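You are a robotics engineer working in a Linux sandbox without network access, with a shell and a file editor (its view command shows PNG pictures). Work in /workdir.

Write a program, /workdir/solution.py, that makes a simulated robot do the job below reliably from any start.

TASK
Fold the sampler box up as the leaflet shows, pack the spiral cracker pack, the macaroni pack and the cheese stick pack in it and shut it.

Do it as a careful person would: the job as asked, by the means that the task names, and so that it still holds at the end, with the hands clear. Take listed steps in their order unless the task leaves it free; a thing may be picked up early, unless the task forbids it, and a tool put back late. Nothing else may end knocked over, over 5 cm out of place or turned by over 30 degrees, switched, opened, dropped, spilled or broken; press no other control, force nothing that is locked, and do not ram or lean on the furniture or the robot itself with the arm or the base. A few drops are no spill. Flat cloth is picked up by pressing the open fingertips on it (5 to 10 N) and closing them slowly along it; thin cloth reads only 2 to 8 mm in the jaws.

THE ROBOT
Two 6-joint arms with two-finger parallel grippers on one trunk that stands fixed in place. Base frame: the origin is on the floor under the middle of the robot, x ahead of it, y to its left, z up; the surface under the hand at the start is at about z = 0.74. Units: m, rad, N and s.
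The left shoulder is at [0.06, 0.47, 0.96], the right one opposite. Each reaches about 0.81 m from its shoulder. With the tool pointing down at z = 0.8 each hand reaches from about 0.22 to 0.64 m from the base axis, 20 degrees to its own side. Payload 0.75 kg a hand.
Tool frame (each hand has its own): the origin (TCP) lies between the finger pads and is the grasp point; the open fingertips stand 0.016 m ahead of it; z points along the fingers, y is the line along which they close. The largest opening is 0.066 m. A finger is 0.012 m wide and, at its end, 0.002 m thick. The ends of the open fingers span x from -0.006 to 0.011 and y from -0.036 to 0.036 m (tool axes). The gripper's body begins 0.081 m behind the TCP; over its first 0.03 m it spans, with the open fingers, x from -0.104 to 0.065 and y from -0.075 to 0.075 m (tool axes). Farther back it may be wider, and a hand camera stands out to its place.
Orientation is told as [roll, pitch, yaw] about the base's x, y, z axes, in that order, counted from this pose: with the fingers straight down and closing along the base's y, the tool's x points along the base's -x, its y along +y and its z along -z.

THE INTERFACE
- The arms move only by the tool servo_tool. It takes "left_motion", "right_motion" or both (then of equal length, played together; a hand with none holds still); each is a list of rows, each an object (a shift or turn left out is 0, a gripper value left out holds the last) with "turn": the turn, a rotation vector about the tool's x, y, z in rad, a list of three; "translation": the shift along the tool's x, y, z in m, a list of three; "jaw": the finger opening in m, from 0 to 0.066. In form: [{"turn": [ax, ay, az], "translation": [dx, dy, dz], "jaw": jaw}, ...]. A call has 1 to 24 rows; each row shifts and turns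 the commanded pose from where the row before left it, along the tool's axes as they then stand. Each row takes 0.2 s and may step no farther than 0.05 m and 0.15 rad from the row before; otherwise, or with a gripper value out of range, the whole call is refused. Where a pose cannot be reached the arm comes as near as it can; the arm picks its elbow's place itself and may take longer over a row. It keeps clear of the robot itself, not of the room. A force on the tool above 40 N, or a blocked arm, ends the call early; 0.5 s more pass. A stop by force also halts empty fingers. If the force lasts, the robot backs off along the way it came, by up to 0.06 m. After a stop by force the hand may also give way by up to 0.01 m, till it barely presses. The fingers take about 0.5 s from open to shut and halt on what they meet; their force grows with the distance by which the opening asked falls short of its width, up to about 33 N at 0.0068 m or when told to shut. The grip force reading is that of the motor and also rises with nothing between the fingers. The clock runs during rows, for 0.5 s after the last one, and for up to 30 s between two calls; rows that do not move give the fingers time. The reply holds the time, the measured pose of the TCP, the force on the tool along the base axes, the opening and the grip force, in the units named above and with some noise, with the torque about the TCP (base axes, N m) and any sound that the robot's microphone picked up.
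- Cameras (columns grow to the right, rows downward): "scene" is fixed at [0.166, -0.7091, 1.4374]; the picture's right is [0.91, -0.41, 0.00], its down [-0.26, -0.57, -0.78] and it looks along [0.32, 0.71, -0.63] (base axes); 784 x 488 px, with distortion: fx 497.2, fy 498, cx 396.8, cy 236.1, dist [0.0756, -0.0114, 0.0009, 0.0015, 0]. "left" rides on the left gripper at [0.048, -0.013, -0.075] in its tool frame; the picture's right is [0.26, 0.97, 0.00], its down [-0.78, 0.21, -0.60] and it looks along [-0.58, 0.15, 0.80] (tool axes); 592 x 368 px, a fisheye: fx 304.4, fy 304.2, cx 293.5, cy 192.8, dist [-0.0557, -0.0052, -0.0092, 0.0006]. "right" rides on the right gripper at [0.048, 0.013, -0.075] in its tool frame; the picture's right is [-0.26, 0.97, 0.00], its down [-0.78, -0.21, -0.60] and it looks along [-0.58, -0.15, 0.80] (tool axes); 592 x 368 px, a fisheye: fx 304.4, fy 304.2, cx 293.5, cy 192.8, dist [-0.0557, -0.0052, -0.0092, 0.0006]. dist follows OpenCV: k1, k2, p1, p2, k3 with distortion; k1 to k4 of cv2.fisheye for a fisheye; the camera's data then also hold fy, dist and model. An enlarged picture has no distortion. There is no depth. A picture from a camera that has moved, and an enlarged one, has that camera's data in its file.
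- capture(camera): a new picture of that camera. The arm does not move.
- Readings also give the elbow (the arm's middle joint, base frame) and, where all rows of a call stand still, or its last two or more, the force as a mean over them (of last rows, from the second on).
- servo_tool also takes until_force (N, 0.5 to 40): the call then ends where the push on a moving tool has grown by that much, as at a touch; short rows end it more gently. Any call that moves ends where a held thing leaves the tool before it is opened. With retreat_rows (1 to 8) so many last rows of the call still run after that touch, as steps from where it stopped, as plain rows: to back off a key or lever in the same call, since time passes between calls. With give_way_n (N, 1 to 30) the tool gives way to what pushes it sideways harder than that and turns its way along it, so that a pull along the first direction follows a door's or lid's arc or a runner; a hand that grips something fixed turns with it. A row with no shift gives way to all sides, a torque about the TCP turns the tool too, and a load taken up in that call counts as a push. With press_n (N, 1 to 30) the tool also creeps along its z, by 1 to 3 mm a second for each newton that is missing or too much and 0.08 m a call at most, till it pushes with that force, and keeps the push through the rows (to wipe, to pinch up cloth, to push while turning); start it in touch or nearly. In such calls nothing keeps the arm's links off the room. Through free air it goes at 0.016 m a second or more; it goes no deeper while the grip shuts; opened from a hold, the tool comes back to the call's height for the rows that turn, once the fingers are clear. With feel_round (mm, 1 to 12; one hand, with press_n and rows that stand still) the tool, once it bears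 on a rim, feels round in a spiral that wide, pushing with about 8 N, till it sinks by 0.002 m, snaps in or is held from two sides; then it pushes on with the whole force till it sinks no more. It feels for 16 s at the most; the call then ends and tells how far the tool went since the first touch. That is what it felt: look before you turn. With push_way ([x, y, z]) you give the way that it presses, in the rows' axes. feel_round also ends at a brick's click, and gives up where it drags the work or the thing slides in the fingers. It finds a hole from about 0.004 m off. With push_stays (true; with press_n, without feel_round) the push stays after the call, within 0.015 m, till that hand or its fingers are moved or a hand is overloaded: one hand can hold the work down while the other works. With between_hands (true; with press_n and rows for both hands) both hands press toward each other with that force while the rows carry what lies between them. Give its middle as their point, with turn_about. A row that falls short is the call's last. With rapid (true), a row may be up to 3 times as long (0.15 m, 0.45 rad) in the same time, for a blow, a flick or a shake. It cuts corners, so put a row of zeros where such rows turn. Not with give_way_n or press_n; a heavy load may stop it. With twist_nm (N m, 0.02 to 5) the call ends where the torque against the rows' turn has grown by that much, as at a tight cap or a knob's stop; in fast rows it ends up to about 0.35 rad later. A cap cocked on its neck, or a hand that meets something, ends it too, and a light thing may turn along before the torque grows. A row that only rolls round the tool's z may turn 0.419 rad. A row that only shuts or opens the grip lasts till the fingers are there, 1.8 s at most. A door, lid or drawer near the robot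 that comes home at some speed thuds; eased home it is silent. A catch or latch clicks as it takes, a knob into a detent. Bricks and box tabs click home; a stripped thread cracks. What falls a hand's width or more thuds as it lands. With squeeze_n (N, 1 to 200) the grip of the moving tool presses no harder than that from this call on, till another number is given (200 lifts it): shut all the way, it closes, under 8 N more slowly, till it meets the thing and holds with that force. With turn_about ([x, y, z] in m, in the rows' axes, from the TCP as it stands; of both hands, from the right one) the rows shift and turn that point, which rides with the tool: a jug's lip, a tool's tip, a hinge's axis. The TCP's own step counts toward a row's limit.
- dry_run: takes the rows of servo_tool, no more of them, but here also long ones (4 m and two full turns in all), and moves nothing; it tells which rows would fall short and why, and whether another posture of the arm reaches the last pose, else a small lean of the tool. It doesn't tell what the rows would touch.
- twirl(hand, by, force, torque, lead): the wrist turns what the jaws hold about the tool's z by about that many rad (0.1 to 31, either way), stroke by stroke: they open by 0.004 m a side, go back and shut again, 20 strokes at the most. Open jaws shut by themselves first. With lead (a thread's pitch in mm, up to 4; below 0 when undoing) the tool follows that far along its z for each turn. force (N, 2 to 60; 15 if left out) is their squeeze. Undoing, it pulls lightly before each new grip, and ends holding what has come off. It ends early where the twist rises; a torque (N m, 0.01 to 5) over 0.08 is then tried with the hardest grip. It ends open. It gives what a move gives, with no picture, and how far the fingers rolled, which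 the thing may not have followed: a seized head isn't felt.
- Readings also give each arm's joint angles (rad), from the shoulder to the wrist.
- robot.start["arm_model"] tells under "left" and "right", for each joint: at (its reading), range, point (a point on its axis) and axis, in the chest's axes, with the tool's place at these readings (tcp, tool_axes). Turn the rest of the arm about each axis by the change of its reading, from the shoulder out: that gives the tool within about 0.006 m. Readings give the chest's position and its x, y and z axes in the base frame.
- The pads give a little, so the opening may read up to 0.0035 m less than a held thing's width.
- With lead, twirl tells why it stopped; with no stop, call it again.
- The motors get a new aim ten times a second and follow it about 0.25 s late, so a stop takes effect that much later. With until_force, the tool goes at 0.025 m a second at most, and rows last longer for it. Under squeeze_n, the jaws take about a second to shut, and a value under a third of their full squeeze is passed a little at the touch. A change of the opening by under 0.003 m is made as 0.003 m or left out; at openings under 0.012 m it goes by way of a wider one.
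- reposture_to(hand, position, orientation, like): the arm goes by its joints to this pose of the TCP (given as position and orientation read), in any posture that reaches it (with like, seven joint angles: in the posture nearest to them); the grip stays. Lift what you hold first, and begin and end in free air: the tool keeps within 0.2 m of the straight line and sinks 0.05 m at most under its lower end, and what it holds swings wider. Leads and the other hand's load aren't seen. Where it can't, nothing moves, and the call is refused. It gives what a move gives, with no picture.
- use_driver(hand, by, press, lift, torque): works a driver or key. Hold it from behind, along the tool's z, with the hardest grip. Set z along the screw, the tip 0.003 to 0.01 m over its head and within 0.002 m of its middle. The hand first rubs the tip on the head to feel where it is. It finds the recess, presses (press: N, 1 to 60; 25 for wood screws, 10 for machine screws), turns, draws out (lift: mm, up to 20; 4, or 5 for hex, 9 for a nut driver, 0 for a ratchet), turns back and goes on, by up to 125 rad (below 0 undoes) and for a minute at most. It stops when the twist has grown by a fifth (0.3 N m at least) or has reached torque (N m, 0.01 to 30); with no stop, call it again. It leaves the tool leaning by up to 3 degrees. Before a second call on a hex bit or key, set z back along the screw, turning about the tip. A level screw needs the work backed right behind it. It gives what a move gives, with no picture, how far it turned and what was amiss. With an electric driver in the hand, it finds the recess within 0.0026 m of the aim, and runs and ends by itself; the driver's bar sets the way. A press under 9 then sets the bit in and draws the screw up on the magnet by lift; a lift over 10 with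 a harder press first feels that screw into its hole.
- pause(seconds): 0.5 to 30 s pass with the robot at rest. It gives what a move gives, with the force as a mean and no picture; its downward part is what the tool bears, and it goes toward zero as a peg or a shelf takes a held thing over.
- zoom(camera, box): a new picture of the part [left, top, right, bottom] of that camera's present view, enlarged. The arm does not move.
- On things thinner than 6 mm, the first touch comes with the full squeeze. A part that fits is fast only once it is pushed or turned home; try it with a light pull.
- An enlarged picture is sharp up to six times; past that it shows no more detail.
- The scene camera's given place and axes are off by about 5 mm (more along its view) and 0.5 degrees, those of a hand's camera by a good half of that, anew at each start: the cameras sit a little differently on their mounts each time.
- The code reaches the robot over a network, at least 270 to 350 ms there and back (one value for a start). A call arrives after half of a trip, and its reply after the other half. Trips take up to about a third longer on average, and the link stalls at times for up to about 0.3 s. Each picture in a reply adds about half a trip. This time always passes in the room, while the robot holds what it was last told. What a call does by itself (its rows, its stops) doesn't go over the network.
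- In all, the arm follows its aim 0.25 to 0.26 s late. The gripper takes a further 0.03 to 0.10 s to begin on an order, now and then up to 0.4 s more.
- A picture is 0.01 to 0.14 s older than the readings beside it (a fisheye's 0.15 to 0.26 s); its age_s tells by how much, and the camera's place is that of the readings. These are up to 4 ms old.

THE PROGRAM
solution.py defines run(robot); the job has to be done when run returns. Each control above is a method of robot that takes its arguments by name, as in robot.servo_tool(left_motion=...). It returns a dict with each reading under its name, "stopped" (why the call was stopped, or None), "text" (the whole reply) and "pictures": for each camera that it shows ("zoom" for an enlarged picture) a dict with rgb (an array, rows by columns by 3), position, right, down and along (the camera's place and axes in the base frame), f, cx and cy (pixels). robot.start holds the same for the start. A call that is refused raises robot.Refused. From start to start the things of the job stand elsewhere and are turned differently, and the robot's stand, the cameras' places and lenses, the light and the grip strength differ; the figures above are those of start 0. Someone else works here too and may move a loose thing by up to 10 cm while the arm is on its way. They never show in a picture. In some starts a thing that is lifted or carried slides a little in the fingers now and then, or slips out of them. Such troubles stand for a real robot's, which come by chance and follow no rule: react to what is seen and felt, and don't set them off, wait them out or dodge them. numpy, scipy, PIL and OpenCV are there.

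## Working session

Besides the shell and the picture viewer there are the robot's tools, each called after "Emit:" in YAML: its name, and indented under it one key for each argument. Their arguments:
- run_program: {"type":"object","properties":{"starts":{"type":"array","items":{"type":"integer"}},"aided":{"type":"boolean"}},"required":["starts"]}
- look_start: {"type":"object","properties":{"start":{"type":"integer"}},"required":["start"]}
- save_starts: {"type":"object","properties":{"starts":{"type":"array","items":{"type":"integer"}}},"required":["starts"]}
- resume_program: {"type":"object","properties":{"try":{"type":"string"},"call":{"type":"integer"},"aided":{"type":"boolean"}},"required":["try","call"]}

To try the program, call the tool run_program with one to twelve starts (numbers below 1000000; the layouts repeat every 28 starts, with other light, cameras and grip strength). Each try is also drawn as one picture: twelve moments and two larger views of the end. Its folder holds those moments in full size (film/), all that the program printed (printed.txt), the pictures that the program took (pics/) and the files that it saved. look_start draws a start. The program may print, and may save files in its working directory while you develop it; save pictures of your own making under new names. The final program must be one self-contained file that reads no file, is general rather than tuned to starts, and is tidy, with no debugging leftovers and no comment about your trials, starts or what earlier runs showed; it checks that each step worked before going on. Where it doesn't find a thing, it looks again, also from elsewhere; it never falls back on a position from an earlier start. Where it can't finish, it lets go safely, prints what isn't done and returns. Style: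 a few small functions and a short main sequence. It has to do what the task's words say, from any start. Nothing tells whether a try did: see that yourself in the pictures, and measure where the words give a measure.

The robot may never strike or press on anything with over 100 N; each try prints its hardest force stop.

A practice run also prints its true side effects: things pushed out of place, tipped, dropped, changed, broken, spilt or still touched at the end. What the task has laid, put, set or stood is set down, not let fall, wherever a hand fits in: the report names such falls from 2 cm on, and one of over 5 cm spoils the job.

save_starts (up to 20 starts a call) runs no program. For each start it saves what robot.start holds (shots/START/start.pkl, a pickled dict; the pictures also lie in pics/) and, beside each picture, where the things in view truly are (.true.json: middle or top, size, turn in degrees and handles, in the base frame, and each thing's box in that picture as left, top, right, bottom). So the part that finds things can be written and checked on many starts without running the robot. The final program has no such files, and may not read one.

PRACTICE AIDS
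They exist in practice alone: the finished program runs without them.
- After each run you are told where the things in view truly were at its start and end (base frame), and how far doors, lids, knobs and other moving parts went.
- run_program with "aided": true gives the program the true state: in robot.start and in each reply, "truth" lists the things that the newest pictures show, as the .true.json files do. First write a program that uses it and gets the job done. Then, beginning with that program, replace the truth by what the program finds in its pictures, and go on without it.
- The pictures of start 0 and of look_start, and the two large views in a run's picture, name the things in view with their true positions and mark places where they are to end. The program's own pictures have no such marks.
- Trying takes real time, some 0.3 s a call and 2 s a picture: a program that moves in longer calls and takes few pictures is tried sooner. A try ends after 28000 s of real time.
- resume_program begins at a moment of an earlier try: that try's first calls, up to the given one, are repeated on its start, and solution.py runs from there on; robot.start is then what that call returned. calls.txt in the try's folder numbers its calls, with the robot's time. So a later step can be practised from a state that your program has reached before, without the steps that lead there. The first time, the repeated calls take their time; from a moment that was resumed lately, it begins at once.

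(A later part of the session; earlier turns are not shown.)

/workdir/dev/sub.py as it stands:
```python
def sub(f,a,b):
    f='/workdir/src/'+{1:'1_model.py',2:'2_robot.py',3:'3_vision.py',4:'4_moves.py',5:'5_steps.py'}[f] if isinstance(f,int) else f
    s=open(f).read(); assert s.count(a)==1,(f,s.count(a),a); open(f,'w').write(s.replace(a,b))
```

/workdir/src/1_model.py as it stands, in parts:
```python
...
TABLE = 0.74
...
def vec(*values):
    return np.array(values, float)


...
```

```bash
cd /workdir && cat src/1_model.py; cat dev/mk.sh dev/final.sh dev/devsrc.py; cat dev/hooks.py
```

```text
"""Fold the sampler box up as its leaflet shows, pack the three snack packs in it and shut it.

Poses are 4x4 matrices in metres; a hand's pose is that of its fingertips.  Points on the box and jaw openings
are in millimetres and crease angles in degrees.  In the box's frame u runs across it, away from the robot,
v toward its front wall and z up.

Card springs back to about 0.6 of the angle it was held at, so every wall is bent well past upright.  The lid has
no catch: its flap is left springy and holds it shut from inside the front wall.
"""
from contextlib import suppress

import cv2
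import numpy as np
from numpy import radians
from numpy.linalg import inv, norm
from scipy.spatial.distance import cdist
from scipy.spatial.transform import Rotation

TABLE = 0.74
TIP = 0.016
U, V, Z = np.eye(3)
DOWN = np.diag([-1.0, 1.0, -1.0])


class Trouble(Exception):
    """A step did not come out as it should."""


def require(condition, trouble):
    if not condition:
        raise Trouble(trouble)


# ---------------------------------------------------------------------------------------------- geometry

def vec(*values):
    return np.array(values, float)


def unit(v):
    return v / norm(v)


def polar(degrees):
    return vec(np.cos(radians(degrees)), np.sin(radians(degrees)))


def rotation(turn):
    return cv2.Rodrigues(np.asarray(turn, float))[0]


def spin(degrees):
    return rotation(Z * radians(degrees))


def lean(u=0, v=0):
    """The fingers' direction when the wrist leans by these angles toward +u and +v."""
    return unit(vec(-np.tan(radians(u)), -np.tan(radians(v)), -1))


def axes(z, y):
    y = unit(y - z * (y @ z))
    return np.column_stack([np.cross(y, z), y, z])


def rigid(position, R=np.eye(3)):
    T = np.eye(4)
    T[:3, :3], T[:3, 3] = R, position
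    return T


def about(point, turn):
    R = rotation(turn)
    return rigid(point - R @ point, R)


def apply(T, points):
    return np.asarray(points) @ T[:3, :3].T + T[:3, 3]


def gap(T, S):
    """The shift and turn that lead from pose S to pose T."""
    return np.r_[T[:3, 3] - S[:3, 3], Rotation.from_matrix(T[:3, :3] @ S[:3, :3].T).as_rotvec()]


def nudge(T, step):
    return rigid(T[:3, 3] + step[:3], rotation(step[3:]) @ T[:3, :3])


def moved(T, z, along=vec(0, 0, 0)):
    """Pose T raised by z and shifted by along, in millimetres."""
    return rigid(T[:3, 3] + (along + z * Z) / 1000, T[:3, :3])


def lying(place, height=0.0):
    """The pose of a thing that lies on the table at place = (x, y, yaw in radians)."""
    return rigid(vec(place[0], place[1], TABLE + height), rotation(Z * place[2]))


def grid(*ranges):
    return np.stack(np.meshgrid(*ranges, indexing='ij'), -1).astype(float)


# ---------------------------------------------------------------------------------------------- the things

def mirrored(outline):
    return [(-u, v) for u, v in outline[::-1]]


def symmetric(half):
    return half + mirrored(half)


SIDE = [(86.5, -78.4), (138, -78.4), (138, 78.4), (86.5, 78.4)]
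FRONT_EAR = [(89.5, 78.4), (136.1, 78.4), (136.1, 117.3), (126, 138), (89.5, 138)]
BACK_EAR = [(89.5, -137), (126, -137), (136.1, -117), (136.1, -78.4), (89.5, -78.4)]
WING = [(82.6, -279.3), (125.3, -262.8), (125.3, -186.3), (119, -173.3), (112, -161.2), (103, -149.8),
        (91, -140.6), (82.6, -139.5)]
INNER = [(83.3, 139.5), (80.4, 188.4), (64, 188.4), (63, 191.4), (31, 191.4), (30, 188.4)]
PANELS = {  # parent, a point on the crease, the crease's axis, counter-clockwise outline on the flat blank
    'base': (None, (0, 0), (1, 0), symmetric([(86.5, -81.5), (86.5, 81.5)])),
    'far side': ('base', (86.5, 0), (0, -1), SIDE),
    'near side': ('base', (-86.5, 0), (0, 1), mirrored(SIDE)),
    'far front ear': ('far side', (0, 78.4), (1, 0), FRONT_EAR),
    'near front ear': ('near side', (0, 78.4), (1, 0), mirrored(FRONT_EAR)),
    'far back ear': ('far side', (0, -78.4), (-1, 0), BACK_EAR),
    'near back ear': ('near side', (0, -78.4), (-1, 0), mirrored(BACK_EAR)),
    'front wall': ('base', (0, 81.5), (1, 0), symmetric([(86.5, 81.5), (86.5, 132.5)])),
    'wall top': ('front wall', (0, 132.5), (1, 0), symmetric([(83.3, 132.5), (83.3, 139.5)])),
    'inner wall': ('wall top', (0, 139.5), (1, 0), symmetric(INNER)),
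    'back wall': ('base', (0, -81.5), (-1, 0), symmetric([(86.5, -132.5), (86.5, -81.5)])),
    'lid': ('back wall', (0, -132.5), (-1, 0), symmetric([(82.6, -286), (82.6, -132.5)])),
    'far wing': ('lid', (82, 0), (0, -1), WING),
    'near wing': ('lid', (-82, 0), (0, 1), mirrored(WING)),
    'flap': ('lid', (0, -285.6), (-1, 0), symmetric([(65.5, -328.5), (77.4, -286)])),
}
CREASES = list(PANELS)[1:]
OUTWARD = {'far': 1, 'near': -1}
WORK_Y = 0.034  # where both hands reach every crease
PACK_V = -9
LABELS = {  # each label's chroma less the table's, how far it may be off, and how bright it may be
    'spiral cracker pack': ((0.5, -0.12), 0.16, 0.6),
    'macaroni pack': ((1.15, -0.05), 0.42, 0.8),
    'cheese stick pack': ((0.3, -1.25), 0.5, 2.5),
}
FACES = {'label': (38, 28), 'side': (28, 38), 'bottom': (38, 28)}  # a pack's width and height with that face up
PACK_POINTS = grid(np.linspace(-19, 19, 3), np.linspace(-52, 52, 7), [0, 28]).reshape(-1, 3) / 1000


def chain(name):
    """A panel and the panels that it hangs on."""
    return [name] + chain(PANELS[name][0]) if name else []


def folded(name, angles):
    """The transform that takes a panel's points from the flat blank to the folded box."""
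    parent, point, axis, _ = PANELS[name]
    if parent is None:
        return np.eye(4)
    return folded(parent, angles) @ about(vec(*point, 1.5), vec(*axis, 0) * radians(angles.get(name, 0)))


def panel_point(name, angles, *point):
    return apply(folded(name, angles), vec(*point))


def rim(outline, spacing=5):
    """Points all round an outline with their outward normals, and which of them lie clear of its corners."""
    points, normals, clear = [], [], []
    for a, b in zip(np.array(outline), np.roll(outline, -1, 0)):
        length, (tu, tv) = norm(b - a), unit(b - a)
        for d in np.linspace(0, length, int(length / spacing) + 1, endpoint=False):
            points.append((a[0] + tu * d, a[1] + tv * d, 0))
            normals.append((tv, -tu, 0))
            clear.append(3 < d < length - 3)
    return np.array(points), np.array(normals), np.array(clear)


RIMS = {name: rim(panel[3]) for name, panel in PANELS.items()}


def panel_pose(place, angles, name):
    """The transform from a panel's points on the flat blank (mm) to the room (m)."""
    return lying(place) @ np.diag([0.001, 0.001, 0.001, 1]) @ folded(name, angles)


def box_points(place, angles):
    """Points spread over all panels."""
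    spread = []
    for name, (points, _, _) in RIMS.items():
        middle = points.mean(0)
        rings = [middle + (points[::every] - middle) * size for size, every in ((1, 2), (0.7, 4), (0.35, 8))]
        spread.append(apply(panel_pose(place, angles, name), np.vstack(rings) + 3 * Z))
    return np.vstack(spread)


#!/bin/bash
# dev/mk.sh 'aid_box=1,aid_pack=1' [run-prefix step]...  -> solution.py with hooks
cd /workdir; r=""; conf=$1; shift; ps=""
while [ -n "$1" ]; do p=$(ls -d /workdir/runs/$1* | head -1)/step$(printf %02d $2).pkl; ps="$ps${ps:+:}$p"; python3 -c "import pickle;print('$p','call',pickle.load(open('$p','rb'))['D']['n'])"; shift 2; done
[ -n "$ps" ] && r=",resume='$ps'"
{ python3 dev/devsrc.py; echo; echo "CONF = dict($conf$r)"; cat dev/hooks.py; cat dev/extra.py 2>/dev/null; } > solution.py; python3 -c "import ast;ast.parse(open('/workdir/solution.py').read())"
#!/bin/bash
cd /workdir; cat src/[0-9]_*.py > solution.py; python3 -c "import ast;ast.parse(open('/workdir/solution.py').read())"; awk 'length>120 {print "long: "FNR}' solution.py; grep -n "DEBUG\|open(" solution.py; wc -l solution.py; md5sum solution.py
# the source with the DEBUG taps that the dev tools read
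import glob
def text():
    s = ''.join(open(f).read() for f in sorted(glob.glob('/workdir/src/[0-9]_*.py')))
    for a, b in (("    return matches * (0.12 - wrong)", "    DEBUG.append((matches, wrong, place, angles, doubts))\n"),
                 ("    fits = [fit_from(rig", "    DEBUG.clear()\n"),
                 ("    return lying(place) if score >", "    DEBUG[:] = score, lying(place)\n")):
        assert s.count(a) == 1, a
        s = s.replace(a, b + a)
    return s + '\nDEBUG = []\n'
if __name__ == '__main__': print(text())


# ================================================================ DEV HOOKS (not part of the final program)
import sys as _sys, pickle as _pickle, time as _time, os as _os
np.set_printoptions(precision=3, suppress=True, linewidth=200)
D = dict(n=0, truth={}, seen={}, gauge=None, time=0, views=[], t0=_time.time(), step='')
def log(*a, f='log.txt'):
    with open(f, 'a') as o: print(*a, file=o)
    if f == 'log.txt': log(*a, f='moves.txt')
def _name(n):
    return n.replace('sampler box ', '').replace('left ', 'far ').replace('right ', 'near ').replace('lid wing', 'wing').replace('lid flap', 'flap')
SHORT = {'far side':'F','near side':'N','far front ear':'Ff','near front ear':'Nf','far back ear':'Fb','near back ear':'Nb','front wall':'front','wall top':'top','inner wall':'inner','back wall':'back','lid':'lid','far wing':'Fw','near wing':'Nw','flap':'flap'}
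class Proxy:
    def __init__(s, robot): s.robot, s.start, s.Refused = robot, robot.start, robot.Refused; s.note(robot.start)
    def note(s, r):
        D['time'] = r.get('time_s', D['time']); D['now'] = set(); D['text'] = r.get('text', '')
        for t in r.get('truth') or []:
            n = _name(t['name']); o = D['truth'].get(n)
            if o and 'centre' in o and 'centre' in t and n not in SHORT and norm(vec(*o['centre']) - t['centre']) > 0.015 and not any(k in caller(4) for k in ('carry', 'drag', 'push_outward')): log('  MOVED', D['n'], n, caller(3), np.round(o['centre'], 3), np.round(t['centre'], 3), round(t['yaw'] - o['yaw']), 'seen at', D['seen'][n])
        for t in r.get('truth') or []: n = _name(t['name']); D['truth'][n] = t; D['seen'][n] = D['n']; D['now'].add(n)
    def __getattr__(s, k):
        def call(**kw):
            r = getattr(s.robot, k)(**kw); D['n'] += 1; s.note(r)
            if r.get('stopped') or 'short' in r.get('text', ''):
                log('  STOP', D['n'], caller(2), (r['stopped'] or r['text'][max(0, r['text'].find('out of reach')):])[:150], f='moves.txt'); log(D['n'], r['text'], kw, f='stops.txt')
            return r
        return call
def t_angles(): return {n: D['truth'][n]['now'] for n in SHORT if n in D['now']}
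def t_place(raw=False):
    t = {n: D['truth'][n] for n in D['now']}
    if 'sampler box' not in t: return None
    b = t['sampler box']; c = vec(*b['centre'][:2]); y = radians((b['yaw'] + 360) % 360 - 180); ys = []
    for k in ('lid', 'front wall', 'inner wall', 'back wall', 'flap', 'wall top'):
        if k in t: d = vec(*t[k]['centre'][:2]) - c; d *= np.sign(d @ vec(-np.sin(y), np.cos(y))); ys.append((np.arctan2(-d[0], d[1]), d @ d))
    ys.append((y, 0.06 ** 2)); y = np.average([a for a, _ in ys], weights=[w for _, w in ys])
    if raw or D['gauge'] is None: return vec(*c, y)
    T = D['gauge'] @ lying((*c, y)); return vec(*T[:2, 3], np.arctan2(T[1, 0], T[0, 0]))
def t_pack(name):
    if name not in D['now']: return None
    t = D['truth'][name]; return D['gauge'] @ lying((*t['centre'][:2], radians(t['yaw'] - 90 * (45 < t.get('tilt', 0) < 135))), t['foot_top_z'][0] - TABLE)
def s_angles(a): return ' '.join(f'{SHORT[n]}={a[n]:.0f}' for n in SHORT if n in a and abs(a[n]) >= 1)
def s_place(p): return '-' if p is None else f'({p[0]*1000:.0f},{p[1]*1000:.0f},{np.degrees(p[2]):.1f})'
def caller(n=2, skip=('note', 'call', 'go', 'play', 'persist', 'run', '_play', '_play2', '_fit_box', '_fit_pack', '_init', '__init__', '<dictcomp>', '<listcomp>', 'require', 'plan')):
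    f = _sys._getframe(1); names = []
    while f and len(names) < n:
        if f.f_code.co_name not in skip: names.append(f.f_code.co_name + (':%d' % f.f_lineno if not names else ''))
        f = f.f_back
    return '<'.join(names)
def s_arm(arm):
    if arm.rig.place is None: return ''
    B = inv(arm.rig.box); p = (B @ arm.tip())[:3, 3] * 1000; e = p - (B @ arm.tip(arm.aim))[:3, 3] * 1000
    return f"{arm.name[0]}[{p[0]:.0f} {p[1]:.0f} {p[2]:.0f}] e[{e[0]:.0f} {e[1]:.0f} {e[2]:.0f}] F[{' '.join('%.0f' % f for f in B[:3, :3] @ arm.force)}] w{arm.width:.1f} g{arm.grip:.0f}"
play_, fit_box_, fit_pack_, init_, pause_ = Rig.play, fit_box, fit_pack, View.__init__, Rig.pause
def _play(rig, plans, **kw):
    try: play_(rig, plans, **kw)
    finally:
        heard = D['text'].split('heard')[1][:30].replace('\n', ' ') if 'heard' in D['text'] else ''
        log(D['n'], caller(), *map(s_arm, plans), '|', s_angles(t_angles()), s_place(t_place()), heard, f='moves.txt')
        if 'left the tool' in D['text'] or 'thud' in heard: log('  !', D['n'], caller(), D['text'][:120].replace('\n', ' '), heard)
def _init(view, rig, arm=None):
    init_(view, rig, arm); view.n = D['n']
    D['views'].append(dict(n=D['n'], step=D['step'], who=caller(3), arm=arm and arm.name, lens={k: v for k, v in view.lens.items() if k != 'rgb'}, q=arm and view.q, mount=arm and view.mount, pose=view.pose, colour=view.colour,
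        place=rig.place, angles=dict(rig.angles), doubts=dict(rig.doubts), packs=dict(rig.packs), truth={n: D['truth'][n] for n in D['now']}, t_place=t_place(), gauge=D['gauge'],
        qs=[a.q for a in rig.arms], widths=[a.width for a in rig.arms], room=(rig.edge, rig.ends, rig.leaflet)))
def _fit_box(rig, views, guesses, spread):
    before, loose = rig.place, [n for n in CREASES if rig.doubts[n] > 4]; expected = dict(rig.angles); doubt = fit_box_(rig, views, guesses, spread); tp, ta = t_place(), t_angles(); ok = doubt is not None
    v = views[-1]; f = v.pose[:3, 3] + v.pose[:3, 2] * (v.pose[2, 3] - TABLE) / max(0.5, -v.pose[2, 2])
    err = None if tp is None else np.r_[(apply(rig.box @ inv(lying(tp)), f) - f)[:2] * 1000, np.degrees(rig.place[2] - tp[2])]
    off = [n for n in ta if abs(rig.angles[n] - ta[n]) > 8 and rig.doubts[n] <= 4]
    text = ' '.join(f"{SHORT[n]}={rig.angles[n]:.0f}{'?' if rig.doubts[n] > 4 else ''}/{'%.0f' % ta[n] if n in ta else '-'}" for n in SHORT if n in loose or n in off)
    big = err is not None and np.abs(err * (1, 1, 2)).max() > 3.5
    log('  fit', D['n'], caller(2), f'{doubt * 1000:.1f}' if ok else 'FAIL', ' '.join(f'm{d[0]} w{d[1]:.2f}' for d in DEBUG), 'err', None if err is None else np.round(err, 1), text, f='log.txt' if not ok or big or off and spread > 0.005 else 'moves.txt')
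    if CONF.get('aid_box'):
        if tp is not None and (not ok or big): rig.place = tp
        for n in ta:
            if n in off or not ok and n in loose: rig.angles[n] = ta[n]
        return doubt if ok else 0.001
    return doubt
def _fit_pack(rig, view, name):
    got, true = fit_pack_(rig, view, name), t_pack(name)
    if true is not None and got is not None:
        e = gap(got, true); log('  pack', D['n'], name[:6], caller(1), 'err', np.round(e[:3] * 1000, 1), round((np.degrees(e[5]) + 90) % 180 - 90, 1), f'{DEBUG[0]:.2f}', f='log.txt' if norm(e[:2]) > 0.008 else 'moves.txt')
    if true is not None and rig.place is not None and norm(true[:2, 3] - rig.place[:2]) < 0.12:
        T = inv(rig.box) @ true; log('  in box', name[:6], np.round(T[:3, 3] * 1000), round(np.degrees(np.arctan2(T[1, 0], T[0, 0]))), 'tilt', D['truth'][name].get('tilt'), 'seen' if got is not None else 'UNSEEN', f='moves.txt')
    return true if CONF.get('aid_pack') else got
Rig.play, fit_box, fit_pack, View.__init__ = _play, _fit_box, _fit_pack, _init
def _save(rig, number):
    state = dict(rig={k: v for k, v in rig.__dict__.items() if k not in ('robot', 'left', 'right', 'arms')}, arms=[{k: v for k, v in a.__dict__.items() if k != 'rig'} for a in rig.arms],
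                 D={k: D[k] for k in ('n', 'gauge')}, number=number)
    _pickle.dump(state, open(f'step{number:02d}.pkl', 'wb')); _pickle.dump(D['views'], open('views.pkl', 'wb'))
def _load(robot, path):
    qs = np.array([np.array(robot.start[f'{n}_joint angles'])[JOINTS] for n in ('left', 'right')])
    state = min((_pickle.load(open(p, 'rb')) for p in path.split(':')), key=lambda s: norm(qs - [a['q'] for a in s['arms']])); rig = Rig.__new__(Rig); rig.__dict__.update(state['rig']); rig.robot = robot; rig.arms = []
    for d in state['arms']: a = Arm.__new__(Arm); a.__dict__.update(d); a.rig = rig; rig.arms.append(a)
    rig.__dict__.setdefault('clicks', 0); rig.__dict__.setdefault('packed', set()); rig.__dict__.setdefault('dropped', set())
    if not hasattr(rig, 'doubts'): rig.angles.pop('base'); rig.doubts = {n: 1.5 * (abs(rig.angles[n]) > 0.5) for n in CREASES}
    for a in rig.arms:
        if a.limits.shape != (2, 6): a.limits = (a.limits + (0.05, -0.05)).T; a.limits[0, 2] = 0.3
    rig.left, rig.right = rig.arms; D.update(state['D']); return rig, state['number']
def _traced(step):
    def traced(rig, *a):
        try: return step(rig, *a)
        except Trouble as e:
            import traceback; tb = traceback.extract_tb(_sys.exc_info()[2])
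            log('  TROUBLE', D['n'], e, '<'.join(f'{f.name}:{f.lineno}' for f in tb[::-1] if f.name not in ('require', 'play', '_play', 'go', 'traced'))[:90], '|', s_angles(t_angles()))
            if CONF.get('stop'): raise SystemError
            raise
        finally:
            if step.__name__ == 'survey' and t_place(True) is not None and rig.place is not None:
                D['gauge'] = None; tp = t_place(True); D['gauge'] = rig.box @ inv(lying(tp))
                log('  gauge', np.round((rig.place - tp) * (1000, 1000, 57.3), 1), 'edge', np.round(rig.edge, 3), np.round(rig.ends, 2), np.round(rig.leaflet, 3))
    return traced
for _k, (_what, _step, *_a) in enumerate(STEPS):
    STEPS[_k] = (_what, _traced(_step), *_a)
survey = STEPS[0][1]
def run(robot):
    robot = Proxy(robot); first = 0
    if CONF.get('resume'): rig, first = _load(robot, CONF['resume'])
    else: rig = Rig(robot)
    try:
        for number, (what, step, *arguments) in list(enumerate(STEPS))[first:CONF.get('until')]:
            _save(rig, number); D['step'] = what
            log(f"{number} {what} @{D['n']} t={D['time']:.0f} real={_time.time() - D['t0']:.0f}", s_angles(t_angles()), s_place(t_place()))
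            persist(rig, step, *arguments)
        _save(rig, number + 1)
        if not CONF.get('until'): withdraw(rig); print('done')
        log(f"END @{D['n']} t={D['time']:.0f} real={_time.time() - D['t0']:.0f}", s_angles(t_angles()), s_place(t_place()))
    except (Trouble, robot.Refused, SystemError) as e:
        log('STOPPED', D['n'], e); print('stopped', e)
    finally: _pickle.dump(D['views'], open('views.pkl', 'wb'))
```

```bash
cd /workdir && mv dev/extra.py dev/extra_tip.py && python3 - <<'E'
import sys; sys.path.insert(0,'dev')
from sub import sub
sub(4, """    spots = [vec(rig.edge + x, y * side, TABLE) for y in (0.35, 0.12, 0.55) for x in (0.24, 0.1) for side in (1, -1)]
""", """    spots = [vec(rig.edge + x, y * side, TABLE)
             for y in (0.35, 0.12, 0.55) for x in (0.24, 0.1, 0.33) for side in (1, -1)]
""")
E
cat src/2_robot.py; dev/mk.sh 'aid_box=0,aid_pack=0' && python3 dev/smoke.py 2>&1 | tail -5
```

```text
# ---------------------------------------------------------------------------------------------- the robot

STIFFNESS = vec(90, 165, 185, 60, 135, 28)
STICTION = vec(4.2, 10.8, 8.7, 4, 3, 5) / 1000
JOINTS = [0, 1, 3, 4, 5, 6]
HAND_BODY = [((-22, -75, -125), (22, 75, -91)), ((20, -30, -112), (66, 30, -80)),
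             ((-108, -25, -160), (0, 25, -107)), ((-32, -30, -230), (32, 30, -125))]
BLOCK_POINTS = grid([0, 0.5, 1], np.linspace(0, 1, 5), [0, 1]).reshape(-1, 3)


class Arm:
    """One arm: its kinematics, corrected by calibration, and its moves."""

    def __init__(self, rig, name, start):
        model, chest = start['arm_model'][name], np.array(start['chest position'])
        self.rig, self.name, self.side = rig, name, 1 if name == 'left' else -1
        self.zero = np.array(model['at'])[JOINTS]
        self.limits = (np.array(model['range'])[JOINTS] + (0.05, -0.05)).T
        self.limits[0, 2] = 0.3  # the elbow stays bent
        self.points = np.array(model['point'])[JOINTS] + chest
        self.axes = np.array([unit(np.array(model['axis'][j])) for j in JOINTS])
        self.tool = rigid(model['tcp'] + chest, Rotation.from_matrix(np.transpose(model['tool_axes'])).as_matrix())
        self.errors = np.zeros(18)  # joint offsets, the pose of the arm's foot, the pose of its camera
        self.holds = self.load = None  # where it pins the box; points of the pack that it carries
        self.read(start)
        self.restart(self.q, np.zeros(3))

    @property
    def other(self):
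        return self.rig.right if self.side > 0 else self.rig.left

    def read(self, reply):
        value = lambda key: reply[f'{self.name}_{key}']
        self.q = np.array(value('joint angles'))[JOINTS]
        self.reading = rigid(value('position'), Rotation.from_euler('xyz', value('orientation')).as_matrix() @ DOWN)
        self.force = np.array(reply.get(f'{self.name}_mean force', value('ft_force')))
        self.width, self.grip = 1000 * value('gripper_width'), value('grasp_force')

    def restart(self, aim, push, strain=0):
        """Take the present readings, with that strain in the joints, as the state that the robot now commands."""
        self.sent, self.aim, self.push = self.q + strain, aim, push
        self.command = self.forward(self.sent)[0] @ inv(self.forward(self.q)[0]) @ self.reading
        self.bias, self.heading = np.zeros((2, 6))

    def strain(self, q, force):
        """How far beyond q the soft joints have to be aimed for the fingertips to push with that force."""
        T, joint_axes, joint_points = self.forward(q, self.errors)
        return np.cross(joint_axes, apply(T, TIP * Z) - joint_points) @ force / STIFFNESS

    def forward(self, q, errors=None):
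        """The TCP's pose and the joints' axes and points: as read, or with errors as they truly are."""
        R, t, joint_axes, joint_points = np.eye(3), np.zeros(3), [], []
        if errors is not None:
            q, R = q + errors[:6], rotation(errors[9:12])
            t = self.points[1] - R @ self.points[1] + errors[6:9]
        for axis, point, angle in zip(self.axes, self.points, q - self.zero):
            joint_axes.append(R @ axis)
            joint_points.append(R @ point + t)
            turn = rotation(axis * angle)
            t, R = t + R @ (point - turn @ point), R @ turn
        return rigid(t, R) @ self.tool, np.array(joint_axes), np.array(joint_points)

    def tip(self, q=None):
        return self.forward(self.q if q is None else q, self.errors)[0] @ rigid(TIP * Z)

    def inverse(self, T, q, weight=0.2):
        """Joint angles near q for the fingertip pose T, and the shift and turn by which they miss it."""
        weights = np.repeat([1, weight], 3)
        for _ in range(40):
            S, joint_axes, joint_points = self.forward(q, self.errors)
            tip = apply(S, TIP * Z)
            miss = np.r_[T[:3, 3] - tip, cv2.Rodrigues(T[:3, :3] @ S[:3, :3].T)[0].ravel()]
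            J = (np.c_[np.cross(joint_axes, tip - joint_points), joint_axes] * weights).T
            solve = lambda J: np.linalg.solve(J.T @ J + 2e-5 * np.eye(6), J.T @ (miss * weights))
            step = solve(J)
            step = solve(J * ~((q <= self.limits[0]) & (step < 0) | (q >= self.limits[1]) & (step > 0)))
            if np.abs(step).max() < 2e-4:
                break
            q = np.clip(q + step * min(1, 0.4 / np.abs(step).max()), *self.limits)
        return q, miss

    def posture(self, T):
        """Joint angles for T with the wrist unflipped, or None."""
        if norm(apply(T, -0.2 * Z) - self.points[1]) < 0.66:
            for roll in (0, -2, 2):
                q, miss = self.inverse(T, vec(0.7, 0.6, 1.4, 0, 0.9, roll))
                if norm(miss) < 0.003 and q[4] > 0:
                    return q
        return None

    def at_ease(self, T, room=0.012, jaw=66, things=None):
        """Joint angles for T if it lies well within reach and has that much room, or None."""
        q = self.posture(T)
        if q is None or not 0.45 < q[2] < 2.5 or q[4] < 0.3 or abs(q[3]) > 1.5 or abs(q[5]) > 2.8:
            return None
        return q if self.clearance(q, jaw, things) > room else None

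    def blocks(self, jaw):
        """Low and high corners of blocks that enclose the hand, in the fingertips' frame."""
        blocks = HAND_BODY + ([] if self.load is None else [(1000 * self.load.min(0), 1000 * self.load.max(0))])
        for depth in (10, 30, 50, 70, 90):
            x, y = min(5 + 0.27 * depth, 25), jaw / 2 + min(2 + 0.4 * depth, 26)
            blocks.append(((-x, -y, -depth), (x, y, min(0, 20 - depth))))
        return np.array(blocks) / 1000

    def body(self, q, jaw):
        """Points on the hand, points along the forearm, and a function for the hand's distance from points."""
        T, _, joints = self.forward(q, self.errors)
        T = T @ rigid(TIP * Z)
        low, high = self.blocks(jaw).transpose(1, 0, 2)

        def distance(points):
            local = apply(inv(T), points)[:, None]
            return norm(np.maximum(0, np.maximum(low - local, local - high)), axis=2).min()

        hand = apply(T, (low[:, None] + BLOCK_POINTS * (high - low)[:, None]).reshape(-1, 3))
        return hand, np.linspace(joints[2], joints[4], 8), distance

    def clearance(self, q, jaw=66, things=None):
        """The arm's distance from the room, the robot's stand, the other arm and, if given, the table and things."""
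        hand, forearm, distance = self.body(q, jaw)
        other_hand, other_forearm, other_distance = self.other.body(self.other.q, self.other.width)
        gaps = [self.rig.room(hand).min(), self.rig.room(forearm).min() - 0.04,
                np.maximum(hand[:, 0] - 0.185, hand[:, 2] - 0.84).min(),
                distance(other_hand) - 0.008, other_distance(hand) - 0.008,
                distance(other_forearm) - 0.043, other_distance(forearm) - 0.043,
                norm(forearm[:, None] - other_forearm, axis=2).min() - 0.078]
        if things is not None:
            gaps += [distance(things), hand[:, 2].min() - TABLE - 0.02]
        return min(gaps)

    def between(self, start, end):
        """Joint rows from start to end, each short enough for one row of servo_tool."""
        count = 1
        while True:
            rows = np.linspace(start, end, count + 1)
            poses = [self.forward(q)[0] for q in rows]
            steps = np.array([gap(a, b) for a, b in zip(poses, poses[1:])])
            excess = max(norm(steps[:, :3], axis=1).max() / 0.032, norm(steps[:, 3:], axis=1).max() / 0.115,
                         np.abs(end - start).max() / count / 0.2)
            if excess <= 1:
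                return list(rows[1:])
            count = max(count + 1, int(count * excess))

    def plan(self, way, step=28):
        """Joint rows along straight lines through way points: a pose, (pose, jaw) or (pose, jaw, force).

        The force is a vector, or a number for straight down.
        """
        q, S, push, rows = self.aim, self.tip(self.aim), self.push, []
        for point in way:
            T, jaw, force = (point, None, 0) if isinstance(point, np.ndarray) else (*point, 0)[:3]
            force, leg = -force * Z if np.isscalar(force) else force, gap(T, S)
            count = int(np.ceil(max(1, norm(leg[:3]) * 1000 / step, norm(leg[3:]) / 0.11, norm(force - push) / 10)))
            for share in np.arange(1, count + 1) / count:
                q, miss = self.inverse(nudge(S, leg * share), q, 0.04)
                require(norm(miss[3:]) < 0.15, f'a pose is out of the {self.name} arm\'s reach')
                rows.append((q + self.bias + self.strain(q, push + (force - push) * share), jaw))
            S, push = T, force
        self.aim, self.push = q, push
        return rows

    def row(self, q, jaw):
        """The servo_tool row to q, overshot by each joint's friction."""
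        self.heading = np.clip(self.heading + (q - self.sent) / 0.002, -1, 1)
        T = self.forward(q + STICTION * self.heading)[0]
        step = gap(inv(self.command) @ T, np.eye(4))
        step /= max(1, norm(step[:3]) / 0.049, norm(step[3:]) / 0.148)
        self.command, self.sent = self.command @ nudge(np.eye(4), step), q
        row = {'translation': step[:3].tolist(), 'turn': step[3:].tolist()}
        return row if jaw is None else {**row, 'jaw': float(jaw) / 1000}

    def go(self, way, step=28, **options):
        self.rig.play({self: self.plan(way, step)}, **options)

    def travel(self, T, jaw=None):
        """Move through free air to T, by that one of a few routes which keeps best clear of everything."""
        end, things, up, routes = self.posture(T), self.rig.things(), vec(0, -0.35, 0.2, 0, 0.15, 0), []
        require(end is not None, f'a pose is out of the {self.name} arm\'s reach')
        for via in ([], [(self.aim + end) / 2 + 0.6 * up], *([self.aim + k * up, end + k * up] for k in (0.6, 1.3, 2))):
            corners = [self.aim, *via, end]
            rows = sum((self.between(a, b) for a, b in zip(corners, corners[1:])), [])
            risk = sum(max(0, 0.02 - self.clearance(q, max(self.width, jaw or 0), things)) ** 2 for q in rows[:-1])
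            routes.append((risk + 2e-6 * len(rows), rows))
            if risk < 1e-5:
                break
        rows = min(routes, key=lambda route: route[0])[1]
        self.aim, self.push = end, np.zeros(3)
        self.rig.play({self: [(q + self.bias, jaw) for q in rows + rows[-1:]]})
        self.bias = self.bias + 0.3 * np.clip(self.aim - self.q, -0.04, 0.04)

    def settle(self, within=1.2):
        """Correct the command till the readings agree with the aim."""
        for _ in range(3):
            miss = gap(self.tip(self.aim), self.tip())
            if norm(miss[:3]) * 1000 < within and norm(miss[3:]) < 0.015:
                break
            change = 0.8 * np.clip(self.aim - self.q, -0.04, 0.04)
            self.bias = self.bias + change
            self.rig.play({self: [(self.sent + change, None)]})


class Rig:
    """The robot and what it knows of the table, the box and the packs."""

    def __init__(self, robot):
        self.robot, self.clicks = robot, 0
        self.left, self.right = self.arms = [Arm(self, name, robot.start) for name in ('left', 'right')]
        self.colours = {}  # the table's colour in each camera
        self.edge = self.ends = self.leaflet = None  # the table's near edge and ends; the leaflet's foot and ends
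        self.place, self.angles, self.doubts = None, dict.fromkeys(CREASES, 0.0), dict.fromkeys(CREASES, 0.0)
        self.packs, self.packed, self.dropped = {}, set(), set()

    @property
    def box(self):
        return lying(self.place)

    def pose(self, point, z, y, jaw=0):
        """The hand pose in the box's frame that has the finger on the +y side at point."""
        R = axes(z, y)
        return self.box @ rigid((vec(*point) - R[:, 1] * jaw / 2) / 1000, R)

    def expect(self, angles, doubt=40):
        """Note the angles at which creases should now come to rest, and by how much they may be off.

        With a doubt of 1 they are measured anew only if the box cannot be made out, with 0 never.
        """
        self.angles.update(angles)
        self.doubts.update(dict.fromkeys(angles, doubt))

    def things(self):
        return np.vstack([box_points(self.place, self.angles)] + [apply(T, PACK_POINTS) for T in self.packs.values()])

    def room(self, points):
        """How far points lie from the leaflet and from the wall behind the table."""
        x, y, z = points.T
        foot, right, left = self.leaflet
        sheet = np.maximum(foot - 0.005 + 0.25 * np.minimum(z - TABLE, 0.35) - x, np.maximum(y - left, right - y))
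        return np.minimum(sheet, self.edge + 0.435 - x)

    def take(self, reply):
        self.clicks += reply['text'].count('click')
        for arm in self.arms:
            arm.read(reply)
        return reply

    def pause(self, seconds):
        self.take(self.robot.pause(seconds=seconds))

    def play(self, plans, **options):
        """Send each arm's joint rows, together."""
        rows = {}
        for arm, plan in plans.items():
            starts = [arm.sent] + [q for q, _ in plan]
            rows[arm] = [(p, jaw) for start, (q, jaw) in zip(starts, plan) for p in arm.between(start, q)]
        count = max(map(len, rows.values()))
        rows = {arm: plan + plan[-1:] * (count - len(plan)) for arm, plan in rows.items()}
        for first in range(0, count, 24):
            motion = {f'{arm.name}_motion': [arm.row(*r) for r in plan[first:first + 24]] for arm, plan in rows.items()}
            reply = self.take(self.robot.servo_tool(**motion, **options))
            stopped = reply['stopped']
            if stopped and 'left the tool' in stopped:
                done = first + int(stopped.split('row ')[1].split()[0]) - 1
                for arm in self.arms:
                    rows[arm] = [(q - arm.bias, jaw) for q, jaw in rows.get(arm, [])[done:] or [(arm.sent, None)]]
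                    arm.restart(arm.aim, arm.push)
                return self.play(rows, **options)
            let_up = any(arm.force[2] < 6 < -arm.push[2] for arm in self.arms if arm not in rows)
            if stopped or let_up or 'short' in reply['text']:
                for arm in self.arms if stopped or let_up else rows:
                    push = np.zeros(3) if stopped else -arm.force
                    arm.restart(arm.q, push, arm.strain(arm.q, push))
                raise Trouble(stopped or ('a hand has lost its hold' if let_up else 'an arm fell short of its pose'))


stopped enough
```

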